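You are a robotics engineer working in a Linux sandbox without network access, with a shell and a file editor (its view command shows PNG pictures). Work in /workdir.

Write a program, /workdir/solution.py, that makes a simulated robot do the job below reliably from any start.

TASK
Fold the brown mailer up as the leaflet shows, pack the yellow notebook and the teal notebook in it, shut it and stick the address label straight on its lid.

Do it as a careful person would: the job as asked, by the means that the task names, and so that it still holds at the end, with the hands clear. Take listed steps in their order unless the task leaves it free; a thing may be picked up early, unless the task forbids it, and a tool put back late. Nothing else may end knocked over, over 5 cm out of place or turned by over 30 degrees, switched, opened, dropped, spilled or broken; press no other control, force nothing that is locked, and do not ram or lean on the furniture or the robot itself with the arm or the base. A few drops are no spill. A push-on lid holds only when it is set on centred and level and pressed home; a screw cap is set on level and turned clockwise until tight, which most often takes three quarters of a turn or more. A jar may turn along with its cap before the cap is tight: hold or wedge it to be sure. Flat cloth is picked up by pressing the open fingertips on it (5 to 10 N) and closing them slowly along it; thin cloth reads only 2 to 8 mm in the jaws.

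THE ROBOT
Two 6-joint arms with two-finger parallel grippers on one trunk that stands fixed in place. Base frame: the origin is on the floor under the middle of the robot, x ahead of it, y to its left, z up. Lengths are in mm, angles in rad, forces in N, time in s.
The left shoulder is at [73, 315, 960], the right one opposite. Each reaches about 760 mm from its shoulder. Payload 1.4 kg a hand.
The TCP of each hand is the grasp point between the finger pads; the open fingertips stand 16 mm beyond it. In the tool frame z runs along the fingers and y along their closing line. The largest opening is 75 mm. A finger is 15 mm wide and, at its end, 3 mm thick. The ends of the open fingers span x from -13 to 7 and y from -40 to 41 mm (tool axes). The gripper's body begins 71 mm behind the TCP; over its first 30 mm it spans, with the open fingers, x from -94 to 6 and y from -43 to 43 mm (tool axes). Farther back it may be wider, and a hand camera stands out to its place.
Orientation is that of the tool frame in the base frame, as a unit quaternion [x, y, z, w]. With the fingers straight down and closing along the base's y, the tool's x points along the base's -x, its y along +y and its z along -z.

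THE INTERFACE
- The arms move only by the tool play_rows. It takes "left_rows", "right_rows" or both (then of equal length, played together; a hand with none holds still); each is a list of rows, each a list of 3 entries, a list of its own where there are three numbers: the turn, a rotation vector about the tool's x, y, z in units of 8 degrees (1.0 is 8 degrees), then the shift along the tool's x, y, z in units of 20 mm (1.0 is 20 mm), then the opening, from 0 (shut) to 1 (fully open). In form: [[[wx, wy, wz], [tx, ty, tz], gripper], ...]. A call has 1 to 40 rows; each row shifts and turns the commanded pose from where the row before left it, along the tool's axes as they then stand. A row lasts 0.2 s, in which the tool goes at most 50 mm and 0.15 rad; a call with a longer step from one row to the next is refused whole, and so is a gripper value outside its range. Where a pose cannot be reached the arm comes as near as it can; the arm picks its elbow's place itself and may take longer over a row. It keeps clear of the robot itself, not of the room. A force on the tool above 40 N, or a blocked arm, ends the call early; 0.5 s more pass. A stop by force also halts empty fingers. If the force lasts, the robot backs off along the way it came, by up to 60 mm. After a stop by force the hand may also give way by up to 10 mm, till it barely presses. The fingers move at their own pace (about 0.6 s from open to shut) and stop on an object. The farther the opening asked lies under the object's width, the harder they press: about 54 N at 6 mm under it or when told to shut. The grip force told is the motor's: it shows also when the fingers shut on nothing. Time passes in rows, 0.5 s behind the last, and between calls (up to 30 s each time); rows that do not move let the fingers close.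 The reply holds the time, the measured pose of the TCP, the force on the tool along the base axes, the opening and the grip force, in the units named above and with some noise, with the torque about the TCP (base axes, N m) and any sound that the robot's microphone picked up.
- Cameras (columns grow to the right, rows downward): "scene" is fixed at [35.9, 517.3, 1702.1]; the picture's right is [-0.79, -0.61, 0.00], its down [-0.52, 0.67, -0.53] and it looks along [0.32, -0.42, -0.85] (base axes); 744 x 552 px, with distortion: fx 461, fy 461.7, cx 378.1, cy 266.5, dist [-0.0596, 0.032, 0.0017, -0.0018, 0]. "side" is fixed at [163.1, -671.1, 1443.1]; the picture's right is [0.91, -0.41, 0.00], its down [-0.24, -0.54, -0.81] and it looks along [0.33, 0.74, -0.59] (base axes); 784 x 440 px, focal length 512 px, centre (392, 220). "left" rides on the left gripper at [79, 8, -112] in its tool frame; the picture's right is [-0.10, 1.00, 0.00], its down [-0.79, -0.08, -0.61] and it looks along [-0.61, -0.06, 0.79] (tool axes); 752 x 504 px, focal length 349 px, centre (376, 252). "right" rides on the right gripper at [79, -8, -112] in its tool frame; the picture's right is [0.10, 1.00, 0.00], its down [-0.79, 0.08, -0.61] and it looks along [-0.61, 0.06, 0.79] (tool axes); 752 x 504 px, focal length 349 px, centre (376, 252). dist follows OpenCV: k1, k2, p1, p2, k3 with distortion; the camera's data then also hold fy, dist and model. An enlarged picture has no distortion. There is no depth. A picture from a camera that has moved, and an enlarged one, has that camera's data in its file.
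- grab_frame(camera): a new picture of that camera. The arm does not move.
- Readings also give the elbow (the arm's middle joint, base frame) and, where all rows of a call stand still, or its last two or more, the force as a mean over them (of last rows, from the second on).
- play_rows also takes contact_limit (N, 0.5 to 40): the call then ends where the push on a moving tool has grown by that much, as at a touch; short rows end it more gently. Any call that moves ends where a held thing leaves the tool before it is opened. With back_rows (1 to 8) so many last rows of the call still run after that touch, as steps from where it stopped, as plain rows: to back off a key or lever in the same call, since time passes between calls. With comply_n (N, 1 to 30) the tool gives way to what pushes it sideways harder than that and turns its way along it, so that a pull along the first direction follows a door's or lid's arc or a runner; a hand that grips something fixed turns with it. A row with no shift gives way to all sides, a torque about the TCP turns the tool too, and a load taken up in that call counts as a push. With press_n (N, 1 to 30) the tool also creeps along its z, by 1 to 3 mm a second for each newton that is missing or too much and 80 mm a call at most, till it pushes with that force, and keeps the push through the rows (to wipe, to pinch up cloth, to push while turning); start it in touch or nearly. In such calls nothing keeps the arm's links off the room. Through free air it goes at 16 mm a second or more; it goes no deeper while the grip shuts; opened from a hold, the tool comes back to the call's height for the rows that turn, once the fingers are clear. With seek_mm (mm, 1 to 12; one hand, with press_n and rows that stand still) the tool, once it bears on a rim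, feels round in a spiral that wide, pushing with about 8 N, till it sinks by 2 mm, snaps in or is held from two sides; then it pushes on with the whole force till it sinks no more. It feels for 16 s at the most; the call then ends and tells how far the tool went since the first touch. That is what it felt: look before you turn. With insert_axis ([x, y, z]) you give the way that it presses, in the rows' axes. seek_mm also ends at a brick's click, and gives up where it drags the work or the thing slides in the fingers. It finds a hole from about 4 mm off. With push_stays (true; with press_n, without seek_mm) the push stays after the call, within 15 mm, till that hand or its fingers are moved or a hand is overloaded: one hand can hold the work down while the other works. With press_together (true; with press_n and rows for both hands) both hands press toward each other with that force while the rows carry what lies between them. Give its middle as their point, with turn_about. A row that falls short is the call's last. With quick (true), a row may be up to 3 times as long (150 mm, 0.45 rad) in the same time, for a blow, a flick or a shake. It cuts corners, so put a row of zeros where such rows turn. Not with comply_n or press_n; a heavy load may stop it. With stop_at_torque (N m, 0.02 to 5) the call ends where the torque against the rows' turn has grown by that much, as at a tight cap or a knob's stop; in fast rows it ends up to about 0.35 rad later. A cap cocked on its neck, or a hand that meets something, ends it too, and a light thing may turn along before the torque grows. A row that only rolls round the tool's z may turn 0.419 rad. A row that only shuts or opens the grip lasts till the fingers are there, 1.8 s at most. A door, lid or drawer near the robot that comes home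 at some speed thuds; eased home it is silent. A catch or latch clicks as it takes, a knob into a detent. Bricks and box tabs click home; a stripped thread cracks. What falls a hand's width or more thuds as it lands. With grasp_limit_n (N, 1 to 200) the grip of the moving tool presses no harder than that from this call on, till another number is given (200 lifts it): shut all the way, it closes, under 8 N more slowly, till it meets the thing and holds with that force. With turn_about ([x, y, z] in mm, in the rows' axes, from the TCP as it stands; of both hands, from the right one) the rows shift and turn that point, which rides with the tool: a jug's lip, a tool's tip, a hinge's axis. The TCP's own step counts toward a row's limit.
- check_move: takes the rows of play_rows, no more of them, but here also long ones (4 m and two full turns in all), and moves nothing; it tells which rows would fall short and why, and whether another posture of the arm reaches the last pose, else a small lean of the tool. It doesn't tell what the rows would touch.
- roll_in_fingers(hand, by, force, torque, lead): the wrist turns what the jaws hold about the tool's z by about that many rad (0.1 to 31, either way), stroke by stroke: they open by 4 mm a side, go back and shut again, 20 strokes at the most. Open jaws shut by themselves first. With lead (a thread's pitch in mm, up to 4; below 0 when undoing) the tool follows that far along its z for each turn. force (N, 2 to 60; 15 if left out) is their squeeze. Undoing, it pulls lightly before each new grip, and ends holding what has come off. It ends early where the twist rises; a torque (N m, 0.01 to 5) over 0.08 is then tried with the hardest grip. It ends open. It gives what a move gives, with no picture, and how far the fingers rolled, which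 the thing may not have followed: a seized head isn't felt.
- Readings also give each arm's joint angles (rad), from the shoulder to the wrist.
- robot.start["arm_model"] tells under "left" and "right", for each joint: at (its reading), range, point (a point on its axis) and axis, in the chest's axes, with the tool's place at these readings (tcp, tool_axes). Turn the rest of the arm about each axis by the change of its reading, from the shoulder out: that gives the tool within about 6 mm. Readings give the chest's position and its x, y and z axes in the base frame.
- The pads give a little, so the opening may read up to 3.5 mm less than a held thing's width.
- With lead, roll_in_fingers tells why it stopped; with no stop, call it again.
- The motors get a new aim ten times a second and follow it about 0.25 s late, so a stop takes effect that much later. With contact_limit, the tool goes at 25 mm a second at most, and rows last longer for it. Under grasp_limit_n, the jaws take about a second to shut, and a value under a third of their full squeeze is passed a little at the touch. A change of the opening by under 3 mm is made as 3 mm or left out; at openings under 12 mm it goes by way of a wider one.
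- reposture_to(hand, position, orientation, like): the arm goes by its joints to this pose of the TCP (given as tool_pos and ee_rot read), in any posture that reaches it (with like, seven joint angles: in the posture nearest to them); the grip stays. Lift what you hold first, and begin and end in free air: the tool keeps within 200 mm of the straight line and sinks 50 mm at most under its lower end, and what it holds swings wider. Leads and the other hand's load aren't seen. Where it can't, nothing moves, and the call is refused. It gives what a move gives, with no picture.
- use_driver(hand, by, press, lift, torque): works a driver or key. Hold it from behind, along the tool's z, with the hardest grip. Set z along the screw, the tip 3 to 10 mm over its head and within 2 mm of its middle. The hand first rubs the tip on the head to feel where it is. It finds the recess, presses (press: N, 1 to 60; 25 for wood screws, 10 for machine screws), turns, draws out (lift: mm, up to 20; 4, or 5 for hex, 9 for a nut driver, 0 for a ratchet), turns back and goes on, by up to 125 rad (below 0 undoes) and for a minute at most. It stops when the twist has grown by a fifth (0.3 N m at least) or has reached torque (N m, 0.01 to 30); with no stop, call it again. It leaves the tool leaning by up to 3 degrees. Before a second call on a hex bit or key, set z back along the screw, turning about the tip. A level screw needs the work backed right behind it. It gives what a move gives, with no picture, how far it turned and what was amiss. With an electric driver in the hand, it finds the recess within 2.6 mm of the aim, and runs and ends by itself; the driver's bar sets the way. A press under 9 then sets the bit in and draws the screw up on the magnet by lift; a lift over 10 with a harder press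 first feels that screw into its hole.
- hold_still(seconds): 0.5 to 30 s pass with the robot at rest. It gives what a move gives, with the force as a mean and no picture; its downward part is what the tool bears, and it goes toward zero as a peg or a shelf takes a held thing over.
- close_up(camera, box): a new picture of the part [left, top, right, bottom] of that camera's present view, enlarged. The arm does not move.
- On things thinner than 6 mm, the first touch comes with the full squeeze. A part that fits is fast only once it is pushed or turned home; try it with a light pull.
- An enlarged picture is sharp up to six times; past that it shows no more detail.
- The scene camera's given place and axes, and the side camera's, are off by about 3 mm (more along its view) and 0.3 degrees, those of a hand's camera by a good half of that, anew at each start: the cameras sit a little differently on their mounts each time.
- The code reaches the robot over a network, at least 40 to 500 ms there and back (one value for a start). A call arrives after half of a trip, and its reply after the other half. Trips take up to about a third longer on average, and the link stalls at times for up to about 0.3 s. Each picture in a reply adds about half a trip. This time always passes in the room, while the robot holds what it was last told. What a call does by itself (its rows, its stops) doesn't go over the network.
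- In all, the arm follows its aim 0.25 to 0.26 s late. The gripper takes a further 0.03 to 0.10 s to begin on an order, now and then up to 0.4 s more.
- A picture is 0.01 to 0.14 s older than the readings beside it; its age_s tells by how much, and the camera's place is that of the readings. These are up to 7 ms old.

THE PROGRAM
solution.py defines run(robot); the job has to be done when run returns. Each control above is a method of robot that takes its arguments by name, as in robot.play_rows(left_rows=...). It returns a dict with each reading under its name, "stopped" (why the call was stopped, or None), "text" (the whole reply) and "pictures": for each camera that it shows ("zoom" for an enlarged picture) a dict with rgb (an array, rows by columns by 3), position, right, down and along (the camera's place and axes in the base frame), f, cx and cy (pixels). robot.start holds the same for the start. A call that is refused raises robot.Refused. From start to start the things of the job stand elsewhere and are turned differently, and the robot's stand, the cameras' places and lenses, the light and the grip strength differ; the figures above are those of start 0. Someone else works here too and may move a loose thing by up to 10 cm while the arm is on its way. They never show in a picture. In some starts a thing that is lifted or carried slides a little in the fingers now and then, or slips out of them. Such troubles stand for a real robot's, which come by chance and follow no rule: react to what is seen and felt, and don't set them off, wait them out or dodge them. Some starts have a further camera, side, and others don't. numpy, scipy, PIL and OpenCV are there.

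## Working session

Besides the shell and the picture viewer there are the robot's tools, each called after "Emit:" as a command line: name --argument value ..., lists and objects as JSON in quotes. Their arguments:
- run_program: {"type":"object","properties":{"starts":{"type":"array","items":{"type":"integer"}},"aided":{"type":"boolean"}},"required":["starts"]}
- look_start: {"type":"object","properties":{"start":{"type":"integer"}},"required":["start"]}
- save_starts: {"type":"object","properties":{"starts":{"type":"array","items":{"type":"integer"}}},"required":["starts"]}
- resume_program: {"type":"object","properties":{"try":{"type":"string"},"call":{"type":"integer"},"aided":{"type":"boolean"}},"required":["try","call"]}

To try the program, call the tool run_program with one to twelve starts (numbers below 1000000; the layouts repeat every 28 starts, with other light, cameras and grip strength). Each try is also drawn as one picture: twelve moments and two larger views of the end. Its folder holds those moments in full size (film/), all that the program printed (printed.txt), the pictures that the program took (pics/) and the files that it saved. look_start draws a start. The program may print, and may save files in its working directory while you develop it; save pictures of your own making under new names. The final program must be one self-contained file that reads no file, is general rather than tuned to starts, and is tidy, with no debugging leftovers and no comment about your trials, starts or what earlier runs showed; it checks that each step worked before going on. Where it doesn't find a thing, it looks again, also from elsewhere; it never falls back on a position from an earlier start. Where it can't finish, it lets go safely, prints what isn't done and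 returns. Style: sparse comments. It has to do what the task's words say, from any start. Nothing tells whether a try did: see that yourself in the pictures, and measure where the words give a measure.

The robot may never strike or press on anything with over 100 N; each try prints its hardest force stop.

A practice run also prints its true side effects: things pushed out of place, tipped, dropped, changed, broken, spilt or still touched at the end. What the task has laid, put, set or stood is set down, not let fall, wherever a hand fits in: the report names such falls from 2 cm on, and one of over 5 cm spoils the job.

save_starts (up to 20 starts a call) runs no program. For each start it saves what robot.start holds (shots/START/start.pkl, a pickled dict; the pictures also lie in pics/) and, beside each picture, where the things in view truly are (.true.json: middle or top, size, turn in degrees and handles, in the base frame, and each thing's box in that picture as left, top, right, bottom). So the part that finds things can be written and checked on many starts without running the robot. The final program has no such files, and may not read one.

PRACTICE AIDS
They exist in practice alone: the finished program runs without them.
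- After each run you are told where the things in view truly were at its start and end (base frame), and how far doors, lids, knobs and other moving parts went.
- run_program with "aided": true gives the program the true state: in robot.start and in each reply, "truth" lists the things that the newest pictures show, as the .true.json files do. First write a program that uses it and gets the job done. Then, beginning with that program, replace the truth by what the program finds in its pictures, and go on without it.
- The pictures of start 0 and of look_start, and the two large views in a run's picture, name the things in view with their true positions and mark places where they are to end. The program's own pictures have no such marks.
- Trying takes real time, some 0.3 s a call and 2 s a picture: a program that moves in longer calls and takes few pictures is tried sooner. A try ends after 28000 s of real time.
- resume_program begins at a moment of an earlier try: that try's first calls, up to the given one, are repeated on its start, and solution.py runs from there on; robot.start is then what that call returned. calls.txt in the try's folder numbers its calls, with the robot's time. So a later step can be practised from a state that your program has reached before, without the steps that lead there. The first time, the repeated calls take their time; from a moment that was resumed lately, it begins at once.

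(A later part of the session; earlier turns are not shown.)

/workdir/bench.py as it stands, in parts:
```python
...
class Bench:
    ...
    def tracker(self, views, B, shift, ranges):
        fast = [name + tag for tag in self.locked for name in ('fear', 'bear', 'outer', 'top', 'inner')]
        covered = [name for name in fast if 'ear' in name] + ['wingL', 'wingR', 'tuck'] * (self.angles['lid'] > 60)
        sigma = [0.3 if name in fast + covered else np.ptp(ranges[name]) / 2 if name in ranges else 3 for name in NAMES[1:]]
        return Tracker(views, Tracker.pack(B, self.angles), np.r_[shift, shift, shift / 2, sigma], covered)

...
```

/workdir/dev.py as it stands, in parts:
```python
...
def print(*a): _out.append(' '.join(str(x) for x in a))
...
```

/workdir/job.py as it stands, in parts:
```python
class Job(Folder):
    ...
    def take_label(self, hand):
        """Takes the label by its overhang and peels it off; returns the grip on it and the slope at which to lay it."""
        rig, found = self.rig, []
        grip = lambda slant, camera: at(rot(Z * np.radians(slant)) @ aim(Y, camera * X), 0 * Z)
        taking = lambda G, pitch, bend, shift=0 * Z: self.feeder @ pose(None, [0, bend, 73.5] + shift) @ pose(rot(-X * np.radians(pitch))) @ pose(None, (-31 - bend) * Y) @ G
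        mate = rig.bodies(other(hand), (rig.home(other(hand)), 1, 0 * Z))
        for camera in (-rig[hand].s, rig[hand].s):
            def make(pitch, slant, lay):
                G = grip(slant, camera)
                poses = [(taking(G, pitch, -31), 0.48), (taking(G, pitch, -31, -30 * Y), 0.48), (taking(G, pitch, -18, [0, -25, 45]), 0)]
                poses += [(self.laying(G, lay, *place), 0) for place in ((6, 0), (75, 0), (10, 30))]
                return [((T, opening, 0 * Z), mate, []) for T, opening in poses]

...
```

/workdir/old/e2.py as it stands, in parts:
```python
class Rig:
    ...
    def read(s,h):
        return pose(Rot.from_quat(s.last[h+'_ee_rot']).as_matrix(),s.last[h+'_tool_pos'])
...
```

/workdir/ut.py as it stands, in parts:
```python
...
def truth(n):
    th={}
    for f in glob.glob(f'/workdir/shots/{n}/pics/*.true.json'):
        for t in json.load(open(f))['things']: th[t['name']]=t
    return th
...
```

```bash
cd /workdir && cat track.py; cat tt.py lg.py ut.py n.sh show.py
```

```text
NAMES = list(PANELS)
CORNER = np.array([-215.0, -125.0])


def _chart():
    """The number of the panel at each half millimetre of the flat blank."""
    chart = np.full((840, 860), 255, np.uint8)
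    for i, (*_, outline) in enumerate(PANELS.values()):
        cv2.fillPoly(chart, [np.int32((outline[:, :2] - CORNER) * 32 - 8)], i, shift=4)
    return chart


CHART = _chart()


def charted(P, chart=CHART):
    ij = np.clip((P[..., :2] - CORNER) * 2, 0, [859, 839]).astype(int)
    return chart[ij[..., 1], ij[..., 0]]


def _rims(step=5.0):
    """Points on the cut edges and creases: panel, place, outward direction, and whether it is a crease."""
    rows = []
    for i, (parent, point, axis, outline) in enumerate(PANELS.values()):
        for a, b in zip(outline, np.roll(outline, -1, 0)):
            n, out = max(1, round(np.linalg.norm(b - a) / step)), np.cross(unit(b - a), Z)
            for p in a + (b - a) * (np.arange(n)[:, None] + 0.5) / n:
                if charted(p + out) == 255 and not (abs(p[0]) > 198 and abs(abs(p[1]) - 33) < 14):
                    rows.append([i, *p, *out, 0])
                elif parent and np.linalg.norm(np.cross(p - point, axis)) < 0.1:
                    rows += [[i, *p, *out, s] for s in (1, -1)]
    rows = np.array(rows)
    return rows[:, 0].astype(int), rows[:, 1:4], rows[:, 4:7], rows[:, 7]


def _lineage():
    """Which panels each crease carries."""
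    carries = np.eye(len(NAMES), dtype=bool)
    for i, (parent, *_) in enumerate(PANELS.values()):
        if parent:
            carries[:, i] |= carries[:, NAMES.index(parent)]
    return carries


RIM_PANEL, RIM, RIM_OUT, RIM_CREASE = _rims()
CARRIES = _lineage()


def stacked(B, angles):
    return np.array(list(panel_poses(B, angles).values()))


def dot(a, b):
    return np.einsum('...i,...i->...', a, b)


def first_hit(poses, eye, P):
    """How far before each point the ray from the eye meets card (mm); -inf if it meets none."""
    R = poses[:, :3, :3]
    start, ways = np.einsum('kji,kj->ki', R, eye - poses[:, :3, 3])[:, None], (P - eye) @ R
    t = -start[..., 2] / np.where(np.abs(ways[..., 2]) < 1e-6, 1e-6, ways[..., 2])
    met = (charted(start + t[..., None] * ways) == np.arange(len(R))[:, None]) & (t > 0)
    return (1 - np.where(met, t, np.inf).min(0)) * np.linalg.norm(P - eye, axis=1)


def shown_edges(view, T, poses, panels):
    """Edges at which the card's colour ends in a view: panel, place, direction across, and both in the picture."""
    keep = panels[RIM_PANEL]
    panel, crease, eye = RIM_PANEL[keep], RIM_CREASE[keep], T[:3, 3]
    R = poses[panel, :3, :3]
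    P, out, normal = np.einsum('nij,nj->ni', R, RIM[keep]) + poses[panel, :3, 3], np.einsum('nij,nj->ni', R, RIM_OUT[keep]), R[:, :, 2]
    across = np.cross(np.cross(normal, out), P - eye)
    slant = np.linalg.norm(across, axis=1) / np.linalg.norm(P - eye, axis=1)
    across *= (np.where(crease != 0, crease, np.where(dot(across, out) < 0, -1, 1)) / np.linalg.norm(across, axis=1))[:, None]
    face = 1.5 * normal * np.sign(dot(eye - P, normal))[:, None]
    band = np.where((crease == 0) & (dot(eye - P, out) > 0), 2 * np.abs(dot(face, across)), 0)
    near = np.where((crease != 0)[:, None], P + 1.5 * across, P + face)
    own, inside, beyond = first_hit(poses, eye, np.vstack([near, near - 3 * across, near + (band[:, None] + 2.5) * across])).reshape(3, -1)
    free = (own < 2) & (beyond < 2) & (slant > 0.35)
    falls, rises = free & (inside > -np.inf) & ((beyond == -np.inf) | (band > 1.5)), free & (beyond > -np.inf) & (band > 1.5)
    panel, Q, across = np.r_[panel[falls], panel[rises]], np.vstack([near[falls], (P - face)[rises]]), np.vstack([across[falls], -across[rises]])
    uv = view.project(Q, T)
    step = view.project(Q + across, T) - uv
    seen = view.inside(uv, 4) & ((Q - eye) @ T[:3, 2] > 60)
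    if seen.any():
        seen &= sample(view.hidden, uv, 1) < 0.01
    return panel[seen], Q[seen], across[seen], uv[seen], step[seen]


def steps_in_colour(view, uv, step, reach):
    """Where the card's colour falls most near each edge point (mm across), and by what share."""
    scale = np.linalg.norm(step, axis=1)[:, None, None]
    t = np.linspace(-reach, reach, 2 * int(min(reach * 2, 14)) + 1)
    line, half = uv[:, None] + t[:, None] * step[:, None], step[:, None] / scale * np.maximum(1.1, scale * max(0.8, t[1] - t[0]))
    before, after = sample(view.warm, line - half), sample(view.warm, line + half)
    fall = np.where((sample(view.hidden, line, 1) < 0.01) & (before < 150), before - after, 0)
    k, i = np.arange(len(uv)), np.argmax(fall * (1 - 0.5 * (t / reach) ** 2), 1).clip(1, len(t) - 2)
    a, b, c = fall[k, i - 1], fall[k, i], fall[k, i + 1]
    return t[i] + np.clip((a - c) / np.minimum(a - 2 * b + c, -1e-6) / 2, -1, 1) * (t[1] - t[0]), b / (np.abs(before[k, i]) + 25)


def rates(poses, panel, Q, across):
    """How edge points move across with the mailer's x, y and turn and with each crease (per mm or degree)."""
    points = np.array([apply(T, 0 * Z if p[1] is None else p[1]) for T, p in zip(poses, PANELS.values())])
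    axes = np.array([T[:3, :3] @ (Z if p[2] is None else p[2]) for T, p in zip(poses, PANELS.values())])
    turns = dot(np.cross(axes, Q[:, None] - points), across[:, None]) * CARRIES[:, panel].T
    return np.c_[across[:, :2], np.radians(turns)]


def system(view, poses, panel, Q, across, step):
    """The rates of edge points with the state and with the camera's turn and shift, and their noise."""
    camera = -np.c_[np.cross(Q - view.T[:3, 3], across), across]
    return rates(poses, panel, Q, across), camera, np.hypot(0.6, 0.5 / np.linalg.norm(step, axis=1))


class Tracker:
    """Fits the mailer's place and creases to the edges in some views. The state is x, y, yaw and the creases, in mm and degrees."""
    WOBBLE = np.array([0.003] * 3 + [0.8] * 3)

    def __init__(self, views, state, sigma, covered=()):
        self.views, self.mean, self.sigma, self.state = views, state.copy(), sigma, state.copy()
        self.nudges, self.spread = np.zeros((len(views), 6)), np.diag(sigma ** 2)
        self.panels = np.array([name not in covered for name in NAMES])

    @staticmethod
    def pack(B, angles):
        return np.r_[B[:2, 3], np.degrees(yaw_of(B)), [angles[name] for name in NAMES[1:]]]

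    @staticmethod
    def unpack(state):
        return flat_pose(*state[:2], np.radians(state[2])), dict(zip(NAMES[1:], state[3:]))

    def edges(self, state, panels=True):
        poses = stacked(*self.unpack(state))
        for k, view in enumerate(self.views):
            T = pose(rot(self.nudges[k, :3]) @ view.T[:3, :3], view.T[:3, 3] + self.nudges[k, 3:])
            found = shown_edges(view, T, poses, self.panels & panels)
            if len(found[0]):
                yield k, view, poses, found

    def foresee(self, view):
        """How many edge points a further view would show, and the variances of the state with it."""
        poses = stacked(*self.unpack(self.state))
        panel, Q, across, _, step = shown_edges(view, view.T, poses, self.panels)
        *parts, noise = system(view, poses, panel, Q, across, step)
        J, n = np.hstack(parts) / (3 * noise[:, None]), len(self.state)
        H = J.T @ J + np.diag(np.r_[np.zeros(n), self.WOBBLE ** -2.0])
        H[:n, :n] += np.linalg.inv(self.spread)
        return len(Q), np.diag(np.linalg.inv(H))[:n]

    def fit(self, reaches, panels=True):
        """Leaves the covariance of the state, and per panel the edge points looked for and found."""
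        n = len(self.state)
        prior = np.r_[self.sigma, np.tile(self.WOBBLE, len(self.views))] ** -2.0
        for reach in reaches:
            rows, misses, noises = [np.zeros((0, len(prior)))], [[]], [[]]
            self.sought, self.found = np.zeros((2, len(NAMES)))
            for k, view, poses, (panel, Q, across, uv, step) in self.edges(self.state, panels):
                miss, share = steps_in_colour(view, uv, step, reach)
                J, ok = np.zeros((len(Q), len(prior))), share > 0.13
                J[:, :n], J[:, n + 6 * k:n + 6 * k + 6], noise = system(view, poses, panel, Q, across, step)
                rows, misses, noises = rows + [J[ok]], misses + [miss[ok]], noises + [noise[ok]]
                self.sought += np.bincount(panel, minlength=len(NAMES))
                self.found += np.bincount(panel[ok & (np.abs(miss) < 1.8 * noise)], minlength=len(NAMES))
            J, miss, noise = np.vstack(rows), np.concatenate(misses), np.concatenate(noises)
            off, change = np.r_[self.state - self.mean, self.nudges.ravel()], np.zeros(len(prior))
            for width in (0.7 * reach, 0.5 * reach, 0.35 * reach, 0.35 * reach):
                weight = 0.25 / noise ** 2 / (1 + ((miss - J @ change) / np.maximum(width, 1.5 * noise)) ** 2) ** 2
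                H = J.T @ (J * weight[:, None]) + np.diag(prior)
                change = np.linalg.solve(H, J.T @ (weight * miss) - prior * off)
            self.state += change[:n]
            self.nudges += change[n:].reshape(-1, 6)
        self.spread = np.linalg.inv(H)[:n, :n]

    def agreement(self, state, panels):
        """Edge points found less those missed, plus the card-coloured area that the state explains."""
        total, poses = 0.0, stacked(*self.unpack(state))
        for _, view, _, (_, _, _, uv, step) in self.edges(state, panels):
            total += (np.clip(steps_in_colour(view, uv, step, 2.0)[1] / 0.3, 0, 1) - 0.45).sum()
        for view in self.views:
            seen = view.shows('card')[::4, ::4]
            mask = np.zeros(seen.shape, np.uint8)
            for T, (*_, outline) in zip(poses, PANELS.values()):
                cv2.fillPoly(mask, [np.int32(np.clip(view.project(apply(T, outline)), -3000, 3000) * 4)], 1, shift=4)
            total += (mask * seen).sum() * (4 * np.linalg.norm(poses[0, :3, 3] - view.T[:3, 3]) / view.f[0]) ** 2 / 80
        return total

    def search(self, ranges):
        """Fits the panels that have stayed, then tries each loose crease over its range."""
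        loose = [i for i, name in enumerate(NAMES) if name in ranges]
        self.fit((16, 10, 6, 4, 3), ~CARRIES[loose].any(0))
        for i in loose:
            later = [j for j in loose if j > i]
            panels = CARRIES[i] & ~CARRIES[later].any(0)
            length = max(np.linalg.norm(np.cross(RIM[panels[RIM_PANEL]] - PANELS[NAMES[i]][1], PANELS[NAMES[i]][2]), axis=1))
            tries = np.tile(self.state, (int(np.radians(np.ptp(ranges[NAMES[i]])) * length / 3.5) + 2, 1))
            tries[:, i + 2] = np.linspace(*ranges[NAMES[i]], len(tries))
            self.state = max(tries, key=lambda s: self.agreement(s, panels) - 0.5 * ((s[i + 2] - self.mean[i + 2]) / self.sigma[i + 2]) ** 2)
            self.fit((4,), ~CARRIES[later].any(0))
        self.fit((6, 4, 3, 2.5, 2.5))
        return self.found.sum() / (self.sought.sum() + 20)


def plane(z, x=(-100, 1100), y=(-700, 700), mm=4.0):
    xs, ys = np.meshgrid(np.arange(*x, mm), np.arange(*y, mm))
    return np.stack([xs, ys, np.full(xs.shape, z)], -1)


def flat_pose(x, y, yaw):
    return pose(rot(Z * yaw), [x, y, TABLE + 1.5])


def yaw_of(T):
    return np.arctan2(T[1, 0], T[0, 0])


def patch(colour, sign, xs, ys, zs):
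    """Marks: points above the table at which a colour is to show (sign 1) or not to show (-1)."""
    return [(colour, sign, np.array([(x, y, z - 1.5) for x in np.atleast_1d(xs) for y in np.atleast_1d(ys) for z in np.atleast_1d(zs)], float))]


def book_marks(colour, y=0.0, edge=4):
    xs, zs, ends = np.linspace(edge - 73, 73 - edge, 13), (44, 60, 76, 92), np.array([-73 - edge, 73 + edge])
    return patch(colour, 1, xs, y, zs) + patch(colour, -1, ends, y, zs) + patch(colour, -1, xs, y, 104 + edge) + patch(colour, -1, xs, [y - 14, y + 14], 124)


def flat_book_marks(colour, z):
    xs, ys = np.linspace(-68, 68, 12), np.linspace(-38, 38, 7)
    return patch(colour, 1, xs, ys, z) + patch(colour, -1, [-79, 79], ys, z) + patch(colour, -1, xs, [-53, 53], z)


def label_marks(edge=3.0, z=75, ground='bright'):
    xs, ys, both = np.linspace(-26, 26, 14), np.linspace(-5, 38, 12), np.array([-1, 1])
    rim = patch(ground, 1, (30 - edge) * both, ys, z) + patch(ground, 1, xs, 42.5 - edge, z)
    return rim + patch(ground, -1, (30 + edge) * both, ys, z) + patch(ground, -1, xs, 42.5 + edge, z)


FEEDER_MARKS = (label_marks(4) + patch('bright', 1, [-26, 26], np.linspace(-38, -10, 8), 75) + patch('bright', 1, np.linspace(-20, 20, 6), np.linspace(-12, 30, 6), 75)
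                + patch('bright', -1, [-48, 48], np.linspace(0, 88, 8), 75) + patch('bright', -1, np.linspace(-40, 40, 6), [65, 85], 75))


def mailer_marks(angles):
    poses = stacked(np.eye(4), angles)
    inner = plane(0, (-200, 204), (-108, 276), 12).reshape(-1, 3)
    inner = inner[charted(inner) < 255]
    rim = np.flatnonzero(RIM_CREASE == 0)[::2]
    moved = lambda panel, P: np.einsum('nij,nj->ni', poses[panel, :3, :3], P) + poses[panel, :3, 3]
    return [('card', 1, moved(charted(inner), inner)), ('card', -1, moved(RIM_PANEL[rim], RIM[rim] + 10 * RIM_OUT[rim]))]


def likeness(views, marks, T):
    """How well marks at a pose match: 1 for each view in which all do."""
    total = sum(sign * sample(view.shows(colour), view.project(apply(T, P))).sum() for view in views for colour, sign, P in marks)
    return total / sum(len(P) for *_, P in marks)


def polish(views, marks, T, steps=(4, 2, 1), lift=0.0):
    """Climbs to the best likeness by turning and shifting in the marks' plane, and out of it with lift."""
    best, moves = likeness(views, marks, T), np.diag([0.02, 1, 1, lift])
    for step in steps:
        for _ in range(8):
            tries = [T @ pose(rot(Z * d[0]), d[1:]) for d in step * np.r_[moves, -moves]]
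            score, k = max((likeness(views, marks, tried), k) for k, tried in enumerate(tries))
            if score <= best:
                break
            best, T = score, tries[k]
    return best, T


def locate(views, marks, yaws, around=(450, 0), span=(400, 680)):
    """The best pose on the table for marks, with its likeness; yaws are in degrees."""
    n, layers = int(max(np.hypot(*P[:, :2].T).max() for *_, P in marks) / 4) + 2, {}
    box = [(c - s - 4 * n, c + s + 4 * n + 1) for c, s in zip(around, np.broadcast_to(span, 2))]
    for colour, sign, P in marks:
        for level in np.unique(P[:, 2] // 16):
            layers.setdefault((colour, level), []).extend((*p, sign) for p in P[P[:, 2] // 16 == level])
    maps = []
    for (colour, _), rows in layers.items():
        rows = np.array(rows)
        grid = plane(TABLE + 1.5 + rows[:, 2].mean(), *box)
        maps.append((rows, cv2.blur(sum(sample(view.shows(colour), view.project(grid)) for view in views), (2, 2), anchor=(0, 0))))
    best = (-np.inf, None)
    for yaw in np.radians(yaws):
        score = 0
        for rows, seen in maps:
            shape, ij = np.zeros((2 * n + 1, 2 * n + 1), np.float32), ((rows[:, :3] @ rot(Z * yaw).T)[:, :2] / 4 + n).astype(int)
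            np.add.at(shape, (ij[:, 1], ij[:, 0]), rows[:, 3])
            score = score + cv2.matchTemplate(seen, shape, cv2.TM_CCORR)
        i, j = np.unravel_index(score.argmax(), score.shape)
        if score[i, j] > best[0]:
            best = (score[i, j], flat_pose(*grid[i + n, j + n, :2], yaw))
    return polish(views, marks, best[1])


def table_edge(views):
    """The x at which the table begins, from the views that don't show its front."""
    grid, votes = plane(TABLE, (150, 420), (-320, 320), 3), 0
    for view in views:
        seen = sample(view.shows('bright'), view.project(grid))
        steps = np.minimum(seen[:, 3:], -seen[:, :-3]).clip(0).sum(0)
        votes = votes + steps * np.where(view.T[0, 3] > grid[0, 3:, 0] - 30, 1, 0.2)
    return grid[0, np.argmax(np.convolve(votes, [1, 2, 1], 'same')), 0] + 4.5
"""helpers: views + truth from a run's shots"""
import sys; _a=sys.argv; sys.argv=_a[:1]
from off import *
sys.argv=_a
import ut
def load(run):
    d=glob.glob(f'/workdir/runs/{run}*')[0]; S,G=pickle.load(open(d+'/shots.pkl','rb')); L=pickle.load(open(d+'/log.pkl','rb'))
    fs=[f for f in sorted(glob.glob(d+'/pics/*.png'),key=lambda f:int(f.split('/')[-1].split('_')[0])) if '/000_' not in f]
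    for s,f in zip(S,fs): s['file']=f
    return S,G,Mover(Fake(L[0][2]))
def view_of(s,rig):
    v=View(ut.loadpic(s['file']),s['gain']); v.told=v.T; v.T=s['T']; v.camera=s['camera']
    for h in HANDS: rig[h].q,rig[h].width,rig[h].errors=s['q'][h]
    v.hide([part for h in HANDS for part in rig.body(h,opening=rig[h].width/75)[:9 if h==v.camera else None]]); return v
def state_of(s,G):
    B,A=true_state(s['truth'],s['fresh']); B=G@B
    return np.r_[B[:2,3],np.degrees(yaw_of(B)),[A.get(n,0) for n in NAMES[1:]]]
def overlay(t,state=None,W=600):
    ims=[]
    for k,v,poses,(panel,Q,across,uv,step) in t.edges(t.state if state is None else state):
        im=np.clip(255*(v.rgb/255)**.8,0,255).astype(np.uint8); im[v.hidden>0]//=2; m,sh=steps_in_colour(v,uv,step,2.5)
        f=W/max(v.w,v.h/.74); im=cv2.resize(im,None,fx=f,fy=f,interpolation=cv2.INTER_AREA)
        for p,a,b in zip(uv,m,sh): cv2.circle(im,np.int32((p+.5)*f*16-8),18,(0,200,0) if b>.13 and abs(a)<1.5 else (255,0,0),-1,shift=4)
        o=np.zeros((int(W*.74)+1,W+1,3),np.uint8); o[:im.shape[0],:im.shape[1]]=im; ims.append(o)
    return ims
KEYS=['x','y','yaw']+NAMES[1:]
def diff(a,b,lim=1.5): return ' '.join(f'{k}{d:+.1f}' for k,d in zip(KEYS,a-b) if abs(d)>lim or k in KEYS[:3])
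"""lg.py run# a b hand [tipy]: per call tip position in the blank frame"""
import sys,glob,pickle,numpy as np
sys.argv,args=sys.argv[:1],sys.argv[1:]
from off import *
d=sorted(glob.glob(f'runs/{args[0]}*'))[-1]; L=pickle.load(open(d+'/log.pkl','rb'))
ck=sorted(glob.glob(d+'/ck_*.pkl'),key=lambda f:int(f[:-4].split('_')[-1]))[-1]
job,n,truth,done=thaw(open(ck,'rb').read(),None); n0=int(open(d+'/solution.py').read().count('zzzz'))
import re,base64
st=re.search(r"STATE='(.*)'",open(d+'/solution.py').read())[1]
n0=thaw(base64.b64decode(st),None)[1] if st else 0
a=job.rig[args[3]]; tip=np.array([0,float(args[4]) if len(args)>4 else 0,16]); T={}; old={}
for i,(name,k,r) in enumerate(L):
    for t in r.get('truth',[]): T[t['name']]=t
    if a.hand+'_joint angles' in r: a.update(r)
    if int(args[1])<=i+n0<=int(args[2]) and name=='play_rows':
        B,A=true_state({**truth,**T},{t['name'] for t in r.get('truth',[])}); B=job.G@B
        print(i+n0,len(k.get(a.hand+'_rows',[])),apply(inv(B)@a.true(),tip),'F',a.force@B[:3,:3],'w',a.width,{k:round(v) for k,v in A.items() if abs(v-old.get(k,v))>.9}); old=A
import json,glob,pickle,numpy as np,cv2
np.set_printoptions(precision=1,suppress=True,linewidth=200)
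def loadpic(path):
    p=json.load(open(path[:-4]+'.json'))
    p={k:(np.array(v,float) if isinstance(v,list) else v) for k,v in p.items()}
    p['rgb']=cv2.imread(path)[:,:,::-1].copy()
    return p
def start(n): return pickle.load(open(f'/workdir/shots/{n}/start.pkl','rb'))
def truth(n):
    th={}
    for f in glob.glob(f'/workdir/shots/{n}/pics/*.true.json'):
        for t in json.load(open(f))['things']: th[t['name']]=t
    return th
def project(p,X):
    X=np.asarray(X,float)-p['position']
    z=X@p['along']; x=X@p['right']/z; y=X@p['down']/z
    if 'dist' in p:
        k1,k2,p1,p2,k3=p['dist']; r2=x*x+y*y; g=1+k1*r2+k2*r2*r2+k3*r2**3
        x,y=x*g+2*p1*x*y+p2*(r2+2*x*x), y*g+p1*(r2+2*y*y)+2*p2*x*y
    uv=np.stack([p['f']*x+p['cx'],p.get('fy',p['f'])*y+p['cy']],-1)
    uv[z<=0]=-1e4
    return uv
def ortho(p,o,ex,ey,w,h):
    u,v=np.meshgrid(np.arange(w),np.arange(h))
    X=np.array(o)+u[...,None]*np.array(ex)+v[...,None]*np.array(ey)
    uv=project(p,X).astype(np.float32)
    return cv2.remap(p['rgb'],uv[...,0],uv[...,1],cv2.INTER_CUBIC)
def save(n,im): cv2.imwrite('/workdir/v/'+n,np.ascontiguousarray(im[:,:,::-1]))
def grid(ims,c):
    ims=list(ims)
    while len(ims)%c: ims.append(ims[0]*0)
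    return np.vstack([np.hstack(ims[i:i+c]) for i in range(0,len(ims),c)])
def plot(xs,ys,cols=None,title='',size=(330,250),line=False):
    im=np.full((size[1],size[0],3),255,np.uint8); xs=np.asarray(xs,float); ys=np.asarray(ys,float)
    x0,x1,y0,y1=xs.min(),xs.max()+1e-9,ys.min(),ys.max()+1e-9
    pts=np.c_[45+(xs-x0)/(x1-x0)*(size[0]-55),size[1]-25-(ys-y0)/(y1-y0)*(size[1]-50)].astype(int)
    for i,p in enumerate(pts): cv2.circle(im,p,3,(0,0,0) if cols is None else ((255,0,0) if cols[i]>0 else (0,0,255)),-1)
    if line: cv2.polylines(im,[pts],False,(100,100,100))
    for t,p in ((title,(60,14)),('%.2f'%y1,(0,28)),('%.2f'%y0,(0,size[1]-22)),('%.2f'%x0,(40,size[1]-5)),('%.2f'%x1,(size[0]-45,size[1]-5))): cv2.putText(im,t,p,0,.45,(0,0,0))
    return im
for d in $(ls -d /workdir/runs/$(ls /workdir/runs | tail -1 | cut -c1-3)_*); do echo "## $d"; python3 - $d/notes.txt <<'P'
import sys,re
last=None
for l in open(sys.argv[1]):
    l=re.sub(r' t=\d+','',l.rstrip()); m=re.search(r'B=\([^)]*\)',l)
    if m:
        if m[0]==last: l=l.replace(m[0],'')
        last=m[0]
    print(re.sub(r' +',' ',l).replace('[ ','['))
P
done
import sys,glob,cv2,numpy as np
from ut import grid
run=sorted(glob.glob('/workdir/runs/%s*'%(sys.argv[1] if sys.argv[1]!='l' else '')))[-1]
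fs=[f for f in sorted(glob.glob(run+'/pics/*.png')) if '/000_' not in f]
if len(sys.argv)>2: fs=eval('fs['+sys.argv[2]+']') if ':' in sys.argv[2] else [fs[int(i)] for i in sys.argv[2].split(',')]
c=int(sys.argv[3]) if len(sys.argv)>3 else 3
W=int(sys.argv[4]) if len(sys.argv)>4 else 560
ims=[]
for f in fs:
    im=cv2.imread(f); im=(255*(im/255)**.75).astype(np.uint8); k=min(W/im.shape[1],W*.74/im.shape[0]); im=cv2.resize(im,None,fx=k,fy=k,interpolation=cv2.INTER_AREA)
    o=np.zeros((int(W*.74)+1,W+1,3),np.uint8); o[:im.shape[0],:im.shape[1]]=im; cv2.putText(o,f.split('/')[-1][:-4],(5,18),0,.6,(0,0,255),2); ims.append(o)
cv2.imwrite('/workdir/v/a.jpg',grid(ims,c)); print(run,len(fs))
```

```bash
cd /workdir && python - <<'E'
import re
s=open('bench.py').read()
s=s.replace("""covered = [name for name in fast if 'ear' in name] + ['wingL', 'wingR', 'tuck'] * (self.angles['lid'] > 60)""","""covered = [name for name in fast if 'ear' in name] + (['wingL', 'wingR', 'tuck'] if self.angles['lid'] > 60 else [])""")
open('bench.py','w').write(s)
E
time TB=1 Q=1 timeout 550 python off.py 19 2>&1 | tail -80
```

```text
######## 19
== find the things 0 #0 t=0 cpu=0
rim 205.5
== lift the front wall 0 #3 t=9 cpu=1
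settle [400.2 119.4 162.8] 13 -> None 3 2
    pried 0.1 !! {'left table': -1.1}
== fold the back wall 0 #11 t=33 cpu=2
settle [400.2 119.4 162.8] 13 -> None 3 2
== fold the front wall 0 #43 t=129 cpu=5
settle [400.2 119.4 162.8] 13 -> None 3 2
== fold a side wall 0 #63 t=184 cpu=9
settle [400.2 119.4 162.8] 31087 -> [400  60 270] 18 8
    why right [-33.9  25.   50.   15.6] [{}, {'reach': 3}, {}, {}, {}, {}, {}, {'card tuck': -6}]
settle [400.  60. -90.] 6 -> None -4 9
    pried !! {'right table': -1.3}
    pried !! {'right table': -1.3}
== fold a side wall 0 #124 t=357 cpu=23
settle [400.  60. -90.] 202 -> [400 -15 270] 3 2
settle [400. -15. -90.] 0 -> None -10 3
    pried !! {'left table': -1.3}
    pried !! {'left table': -1.3}
== pack the teal notebook 0 #178 t=500 cpu=40
settle [400. -15. -90.] 2 -> None -8 1
== pack the yellow notebook 0 #195 t=542 cpu=44
settle [400. -15. -90.] 2 -> None -8 1
== fold a wing of the lid 0 #212 t=585 cpu=47
settle [400. -15. -90.] 2 -> None -8 1
== fold a wing of the lid 0 #235 t=665 cpu=51
settle [400. -15. -90.] 2 -> None -8 1
== bend the tuck flap 0 #257 t=739 cpu=56
settle [400. -15. -90.] 2 -> None -8 1
== fold the tuck flap 0 #272 t=787 cpu=59
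settle [400. -15. -90.] 2 -> None -8 1
== shut the lid 0 #281 t=822 cpu=61
settle [400. -15. -90.] 2 -> None -8 1
== stick the label on 0 #294 t=865 cpu=62
settle [400. -15. -90.] 2 -> None -8 1
Traceback (most recent call last):
  File "/workdir/off.py", line 96, in <module>
    print('########',n); job=dry(n,int(sys.argv[2]) if len(sys.argv)>2 else 99)
                             ~~~^^^^^^^^^^^^^^^^^^^^^^^^^^^^^^^^^^^^^^^^^^^^^^^
  File "/workdir/off.py", line 88, in dry
    if k<=last: job.step(*step)
                ~~~~~~~~^^^^^^^
  File "<string>", line 2203, in step
  File "<string>", line 2137, in label
  File "<string>", line 2087, in take_label
  File "/workdir/off.py", line 56, in fit
    mark,x=_fit(rig,hand,make,best,spread)
           ~~~~^^^^^^^^^^^^^^^^^^^^^^^^^^^
  File "<string>", line 710, in fit
  File "<string>", line 582, in optimise
  File "<string>", line 703, in score
  File "<string>", line 2083, in make
  File "<string>", line 2078, in <lambda>
  File "<string>", line 45, in pose
ValueError: could not broadcast input array from shape (6,) into shape (3,)
real	1m2.768s
user	1m2.904s
sys	0m0.058s
```

```bash
cd /workdir && sed -i 's/pose(None, \[0, bend, 73.5\] + shift)/pose(None, np.add([0, bend, 73.5], shift))/' job.py && (time TB=1 Q=1 timeout 550 python off.py 19 2>&1 | tail -22) & cd /workdir; sleep 1; (TB=1 Q=1 timeout 550 python off.py 0,1,2 2>&1 | grep -v '^== .* 0 #' | grep -v 'None' ); wait
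```

```text
settle [400. -15. -90.] 2 -> None -8 1
    why right [ 58.  -33.9  34.3] [{'feeder': 7}, {'stand': 4, 'cmdstand': 5}, {}, {}, {'j4': 5}, {}]
    why right [ 8.9  1.3 14.1] [{'j6': 0, 'stand': -29, 'cmdstand': -30}, {'stand': -30, 'cmdstand': -30, 'self': 7}, {'stand': -30, 'cmdstand': -29, 'self': -24}, {'stand': -25, 'cmdstand': -27}, {}, {'j6': 1, 'stand': -25, 'cmdstand': -28}]
Trying again to stick the label on: there is no room to take the label.
STUCK  Traceback (most recent call last):
  File "<string>", line 2203, in step
  File "<string>", line 2137, in label
  File "<string>", line 2092, in take_label
Stuck: there is no room to take the label

During handling of the above exception, another exception occurred:

Traceback (most recent call last):
  File "/workdir/off.py", line 88, in dry
    if k<=last: job.step(*step)
                ~~~~~~~~^^^^^^^
  File "<string>", line 2206, in step
  File "/workdir/off.py", line 83, in let_go
    def let_go(s): raise SystemError
                   ^^^^^^^^^^^^^^^^^
SystemError

######## 0
rim 301.5
settle [ 456.   115.3 -112. ] 37090 -> [400 135 170] 14 5
settle [ 405.6  133.  -155.2] 2998 -> [400 135 170] 8 7
    pried 0.0 !! {'left table': -1.1}
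settle [400.6 134.8 173.5] 27962 -> [400  75 270] 19 8
    why right [-37.3  25.   36.6  14.3] [{}, {'reach': 3}, {}, {}, {}, {}, {}, {'card tuck': 3}]
    pried !! {'right table': -1.3}
    pried !! {'right table': -1.3}
    pried !! {'left table': -1.3}
    pried !! {'left table': -1.3}
    tilt 12 5 !! {'hands': -11.5}
    ridge !! {'hands': 2.0}
    dabbed  !! {'cmd hands': -4.1}
######## 1
rim 301.5
settle [ 530.4 -132.2   33.2] 6082 -> [ 415 -105   10] 12 8
settle [ 467.  -121.2   21.3] 32 -> [ 415 -105   10] 8 10
    why left [50. 28.] [{'reach': -106}, {'twist': -13}]
    pried 0.1 !! {'right table': -1.1}
    end !! {'left slack': -8.5}
settle [ 420.2 -106.6   11.1] 17982 -> [400   0 270] 14 2
    why left [ 36.6 -25.  -21.6  12.9] [{}, {'reach': 4}, {}, {}, {}, {}, {}, {'card tuck': 4}]
    why right [-55.    2.7 -22.8  18.7] [{'j6': -3, 'card tuck': -16}, {'j4': 4, 'reach': 0}, {}, {}, {}, {'card wingR': -9}, {'card lid': -23, 'card tuck': -26, 'card wingR': -20}, {'j6': -3, 'card lid': -20, 'card tuck': -30, 'card wingR': -10}]
settle [400. -30. -70.] 39 -> [400   0 270] 4 3
    pried !! {'right slack': -7.2, 'right table': -1.3}
    pried !! {'right table': -1.3}
settle [400.   0. -90.] 214 -> [400 -60 270] 9 12
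    pried !! {'left table': -1.3}
    pried !! {'left table': -1.3}
    above  !! {'left slack': -5.8}
######## 2
rim 256.5
settle [470.4  17.7 169.2] 158 -> [415   0 170] 21 25
    pried 0.1 !! {'left table': -1.1}
    touch !! {'right slack': -7.5}
settle [420.5   1.8 169.9] 26306 -> [400 -30 270] 17 2
    why left [46.   8.5 18.7 20. ] [{'j6': -15, 'card tuck': -28}, {'reach': -10}, {'reach': 8}, {'card lid': 8, 'card tuck': -6}, {'card lid': -28, 'card tuck': -44, 'card wingL': -17}, {'card lid': -35, 'card tuck': -35, 'card wingL': -6}, {'card lid': -31, 'card tuck': -34}, {'j6': -15, 'card lid': -22, 'card tuck': -25}]
    pried !! {'right table': -1.3}
    pried !! {'right table': -1.3}
settle [400. -30. -90.] 184 -> [400 -90 270] 12 20
    pried !! {'left table': -1.3}
    pried !! {'left table': -1.3}
    tilt 12 5 !! {'hands': 1.9, 'cmd hands': -1.8}
    above  !! {'left slack': -3.4}
real	1m8.524s
user	1m8.006s
sys	0m0.100s
```

```bash
cd /workdir && grep -n "def take_label" -A42 old/job_062.py; python - <<'E'
import ut,numpy as np
for n in range(28):
    t=ut.truth(n); l=t['address label']; a,b=(np.array(t[c+' notebook']['centre'][:2]) for c in ('teal','yellow'))
    print(n,np.round(l['centre'][:2]),l['yaw'],'holder',np.round((a+b)/2),round(np.degrees(np.arctan2(*(b-a)[::-1])-np.pi/2)))
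E
```

```text
575:    def take_label(self):
576-        rig, hand, L, lid = self.rig, 'right', self.label, self.on_lid()
577-
578-        def make(pitch, slant, lay):
579-            G = lambda *back: self.label_grip(pitch, slant, 1, *back)
580-            stations = [(L @ G(), 0.48), (L @ G(30), 0.48), (L @ pose(None, [0, -25, 45]) @ G(), 0)]
581-            stations += [(lid @ pose(None, shift) @ self.label_grip(lay, slant, 1), 0) for shift in ([0, 0, 6], [0, 20, 60], [0, -30, 10])]
582-            return [((T, opening, 0 * Z), []) for T, opening in stations]
583-
584-        _, (pitch, slant, lay) = rig.either(make, [30, -15, 35], [30, 25, 20], [hand])
585-        G = lambda *back: self.label_grip(pitch, slant, 1, *back)
586-        rig.travel(hand, L @ G(30), 0.48)
587-        rig.go(hand, L @ G(), step=8, rest=2)
588-        self.snap_at(L[:3, 3], 90)  #DEV
589-        rig.jaws(hand, 0, grasp_limit_n=25)
590-        self.note('gripped ' + self.told_label(), hand)  #DEV
591-        self.snap_at(L[:3, 3], 90)  #DEV
592-        for shift in ([0, -3, 12], [0, -12, 30], [0, -20, 55], [0, -25, 80]):
593-            rig.go(hand, L @ pose(None, shift) @ G(), step=6, rest=1)
594-            self.note('peel ' + self.told_label(), hand)  #DEV
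595-            self.snap_at(L[:3, 3] + 20 * Z, 110, ('side',))  #DEV
596-        self.grip = slant, lay
597-
598-    def stick_label(self):
599-        rig, hand, lid, (slant, lay) = self.rig, 'right', self.on_lid(), self.grip
600-        way = lambda y, z, opening=0: (lid @ pose(None, [0, y, z]) @ self.label_grip(lay, slant, 1), opening, 0 * Z)
601-        reach = lambda z: 73.5 - np.sqrt(73.5 ** 2 - z ** 2)
602-        rig.travel(hand, way(reach(50), 85)[0], 0, pace=0.6)
603-        self.note('above ' + self.told_label(), hand)  #DEV
604-        self.snap((0, 0, 80), 110, ('scene', 'side', 'left', 'right'))  #DEV
605-        for z in (50, 35, 20, 5):
606-            rig.go(hand, way(reach(z), z), step=6, rest=1)
607-            self.note(f'down {z} ' + self.told_label(), hand)  #DEV
608-            self.snap((0, 0, 60), 100, ('side',))  #DEV
609-        mates = [(rig.bodies(hand, s), []) for s in (way(0, 5), way(0, 12, 0.25), way(-35, 12, 0.25))]
610-        self.hold('left', lid, mates, [-5, 18, 0, 25, 300], [8, 8, 60, 15, 60], np.array([0, 0, -5.]), 0)
611-        self.note('held ' + self.told_label(), hand, 'left')  #DEV
612-        rig.go(hand, way(0, 9, 0.2), rest=3, grasp_limit_n=200)
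613-        self.snap((0, 0, 60), 100)  #DEV
614-        for y in (-10, -20, -35):
615-            rig.go(hand, way(y, 9, 0.2), step=4, rest=1)
616-            self.note(f'back {y} ' + self.told_label(), hand)  #DEV
617-        self.snap((0, 0, 60), 100)  #DEV
0 [ 429. -273.] -84.0 holder [462. 420.] -18
1 [ 431. -350.] -124.0 holder [557. 244.] -4
2 [ 411. -460.] -84.0 holder [554. 224.] -9
3 [ 408. -492.] -54.0 holder [382. 267.] 5
4 [ 308. -336.] -109.0 holder [479. 285.] 15
5 [ 493. -323.] -75.0 holder [474. 326.] 33
6 [ 470. -310.] -94.0 holder [334. 403.] -36
7 [ 362. -301.] -87.0 holder [424. 334.] -20
8 [ 530. -225.] -101.0 holder [634. 404.] -20
9 [ 403. -283.] -74.0 holder [490. 446.] -20
10 [ 291. -187.] -93.0 holder [319. 449.] -21
11 [ 438. -232.] -108.0 holder [360. 402.] 1
12 [ 393. -377.] -82.0 holder [470. 293.] 1
13 [ 545. -441.] -120.0 holder [424. 225.] -5
14 [ 597. -300.] -76.0 holder [470. 371.] -13
15 [ 568. -345.] -91.0 holder [508. 302.] -13
16 [ 501. -273.] -75.0 holder [391. 327.] -6
17 [ 423. -237.] -68.0 holder [536. 396.] 0
18 [ 375. -206.] -108.0 holder [486. 449.] 31
19 [ 278. -277.] -113.0 holder [403. 358.] 4
20 [ 490. -404.] -121.0 holder [555. 192.] 19
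21 [ 489. -255.] -76.0 holder [372. 342.] 29
22 [ 583. -292.] -88.0 holder [458. 329.] -15
23 [ 463. -406.] -109.0 holder [537. 302.] 17
24 [ 519. -202.] -87.0 holder [586. 313.] 0
25 [ 520. -297.] -118.0 holder [368. 374.] -33
26 [ 381. -324.] -61.0 holder [460. 244.] 22
27 [ 461. -432.] -128.0 holder [586. 208.] 7
```

```bash
cd /workdir && grep -n "def label_grip" -A8 old/job_062.py; grep -n -i -B3 -A32 "take_label" runs/062*/notes.txt | cut -c1-200 | tail -50
```

```text
568:    def label_grip(self, pitch, slant, camera, back=0.0):
569-        """The tool with the label's overhanging end between the jaws, in the label's frame."""
570-        return pose(None, -31 * Y) @ pose(rot(-X * np.radians(pitch)), [0, 0, 0]) @ at(rot(Z * np.radians(slant)) @ aim(Y, camera * X), -back * Y)
571-
572-    def on_lid(self):
573-        return self.B @ pose(None, [0, 1.75, 49.5])
574-
575-    def take_label(self):
576-        rig, hand, L, lid = self.rig, 'right', self.label, self.on_lid()
26-done 63s #404 t=989 B=(409.5,-0.4,-89.1) 
27-== fake_label
28-done 1s #405 t=990 B=(409.5,-0.4,-89.1) 
29:== take_label
30-fit right [ 49.3 -30.5  35.3] 8.9
31-gripped L[ 282. -278.  846.] yaw-113.0 tilt0 #410 t=1000 B=(409.4,-0.3,-89.1)  |r e=[ 2.   2.7 15.6] F=[  8.5   2.9 -10.3] w=0
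32-peel L[ 281. -277.  846.] yaw-112.0 tilt0 #413 t=1002 B=(409.4,-0.3,-89.1)  |r e=[1.5 3.6 4. ] F=[ 0.5 -0.5 -2.2] w=0
33-peel L[ 268. -268.  852.] yaw-112.0 tilt20 #415 t=1004 B=(409.4,-0.3,-89.1)  |r e=[-2.8  0.7 -1.6] F=[ 2.5  0.5 -1.6] w=0
34-peel L[ 256. -263.  865.] yaw-112.0 tilt42 #417 t=1007 B=(409.4,-0.3,-89.1)  |r e=[-1.9  0.9 -2.2] F=[ 1.2  0.  -0.4] w=0
35-peel L[ 247. -260.  885.] yaw-112.0 tilt53 #419 t=1009 B=(409.5,-0.3,-89.1)  |r e=[-2.   1.1 -1.4] F=[ 1.4  0.1 -0.6] w=0
36-done 30s #421 t=1010 B=(409.5,-0.3,-89.1) 
37-== stick_label
38-above L[423.   3. 875.] yaw-88.0 tilt40 #422 t=1015 B=(409.5,-0.4,-89.0)  |r e=[-1.4  1.5  0.1] F=[-0.5  1.5 -0.9] w=0
39-down 50 L[422.   4. 841.] yaw-88.0 tilt41 #427 t=1019 B=(409.5,-0.4,-89.0)  |r e=[-1.6  1.6  1.8] F=[-0.2  1.3 -1.2] w=0
40-down 35 L[418.   5. 834.] yaw-88.0 tilt26 #429 t=1021 B=(409.5,-0.4,-89.0) lid=72 |r e=[-3.1  2.9  2. ] F=[ 0.5  0.2 -0.9] w=0
41-down 20 L[416.   5. 827.] yaw-88.0 tilt10 #431 t=1023 B=(409.5,-0.4,-89.0) lid=79 |r e=[-3.2  4.4  4.5] F=[ 0.3  0.1 -1. ] w=0
42-down 5 L[414.   5. 820.] yaw-88.0 tilt1 #433 t=1025 B=(409.2,-0.4,-89.1) lid=87 |r e=[-2.5  5.1  7.4] F=[ 0.5 -0.6 -1.4] w=0
43-fit left [ -2.2  24.7 -28.5  18.3 331.9] 20.0
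44-held L[413.   3. 820.] yaw-87.0 tilt1 #437 t=1034 B=(408.4,-1.9,-88.6)  |r e=[-1.2  4.1  7.1] F=[ 0.1 -0.  -1.2] w=0 |l e=[-4.1 -2.9 -1.8] F=[-0.3  0.4 -4.5] w=0
45-back -10 L[411.   3. 814.] yaw-88.0 tilt1 #441 t=1037 B=(407.6,-1.9,-88.8)  |r e=[-3.6  4.4  4. ] F=[ 0.1  0.5 -1.2] w=15
46-back -20 L[411.   3. 811.] yaw-88.0 tilt0 #442 t=1039 B=(407.6,-1.9,-88.8) lid=88 |r e=[-2.5  4.4  3.5] F=[ 0.3 -0.1 -1.1] w=15
47-back -35 L[411.   3. 810.] yaw-88.0 tilt1 #443 t=1041 B=(407.6,-1.9,-88.8) lid=90 |r e=[-2.1  5.   0. ] F=[-0.4  0.  -0.7] w=15
48-wipe 0 L[410.   3. 809.] yaw-88.0 tilt3 #447 t=1056 B=(407.6,-1.9,-88.8) lid=91 |l e=[-3.1 12.5 -2.8] F=[-0.  -1.8 -4.1] w=0
49-wipe -20 L[402.   1. 809.] yaw-87.0 tilt3 #448 t=1057 B=(399.1,-3.4,-88.9)  |l e=[-2.  12.6 -3.3] F=[-0.1 -1.8 -3.5] w=0
50-wipe -38 L[391.   1. 809.] yaw-84.0 tilt3 #449 t=1059 B=(388.4,-4.3,-85.1)  |l e=[-1.9  9.5 -3.8] F=[ 0.2 -1.2 -3.8] w=0
51-end {'name': 'address label', 'centre': [391.0, 1.0, 810.0], 'size': [60.0, 85.0, 0.0], 'yaw': -84.0, 'tilt': 2, 'foot_top_z': [808.0, 811.0]} #453 t=1064 B=(388.5,-4.4,-85.0) 
52-done 120s #454 t=1066 B=(388.5,-4.4,-85.0) 
```

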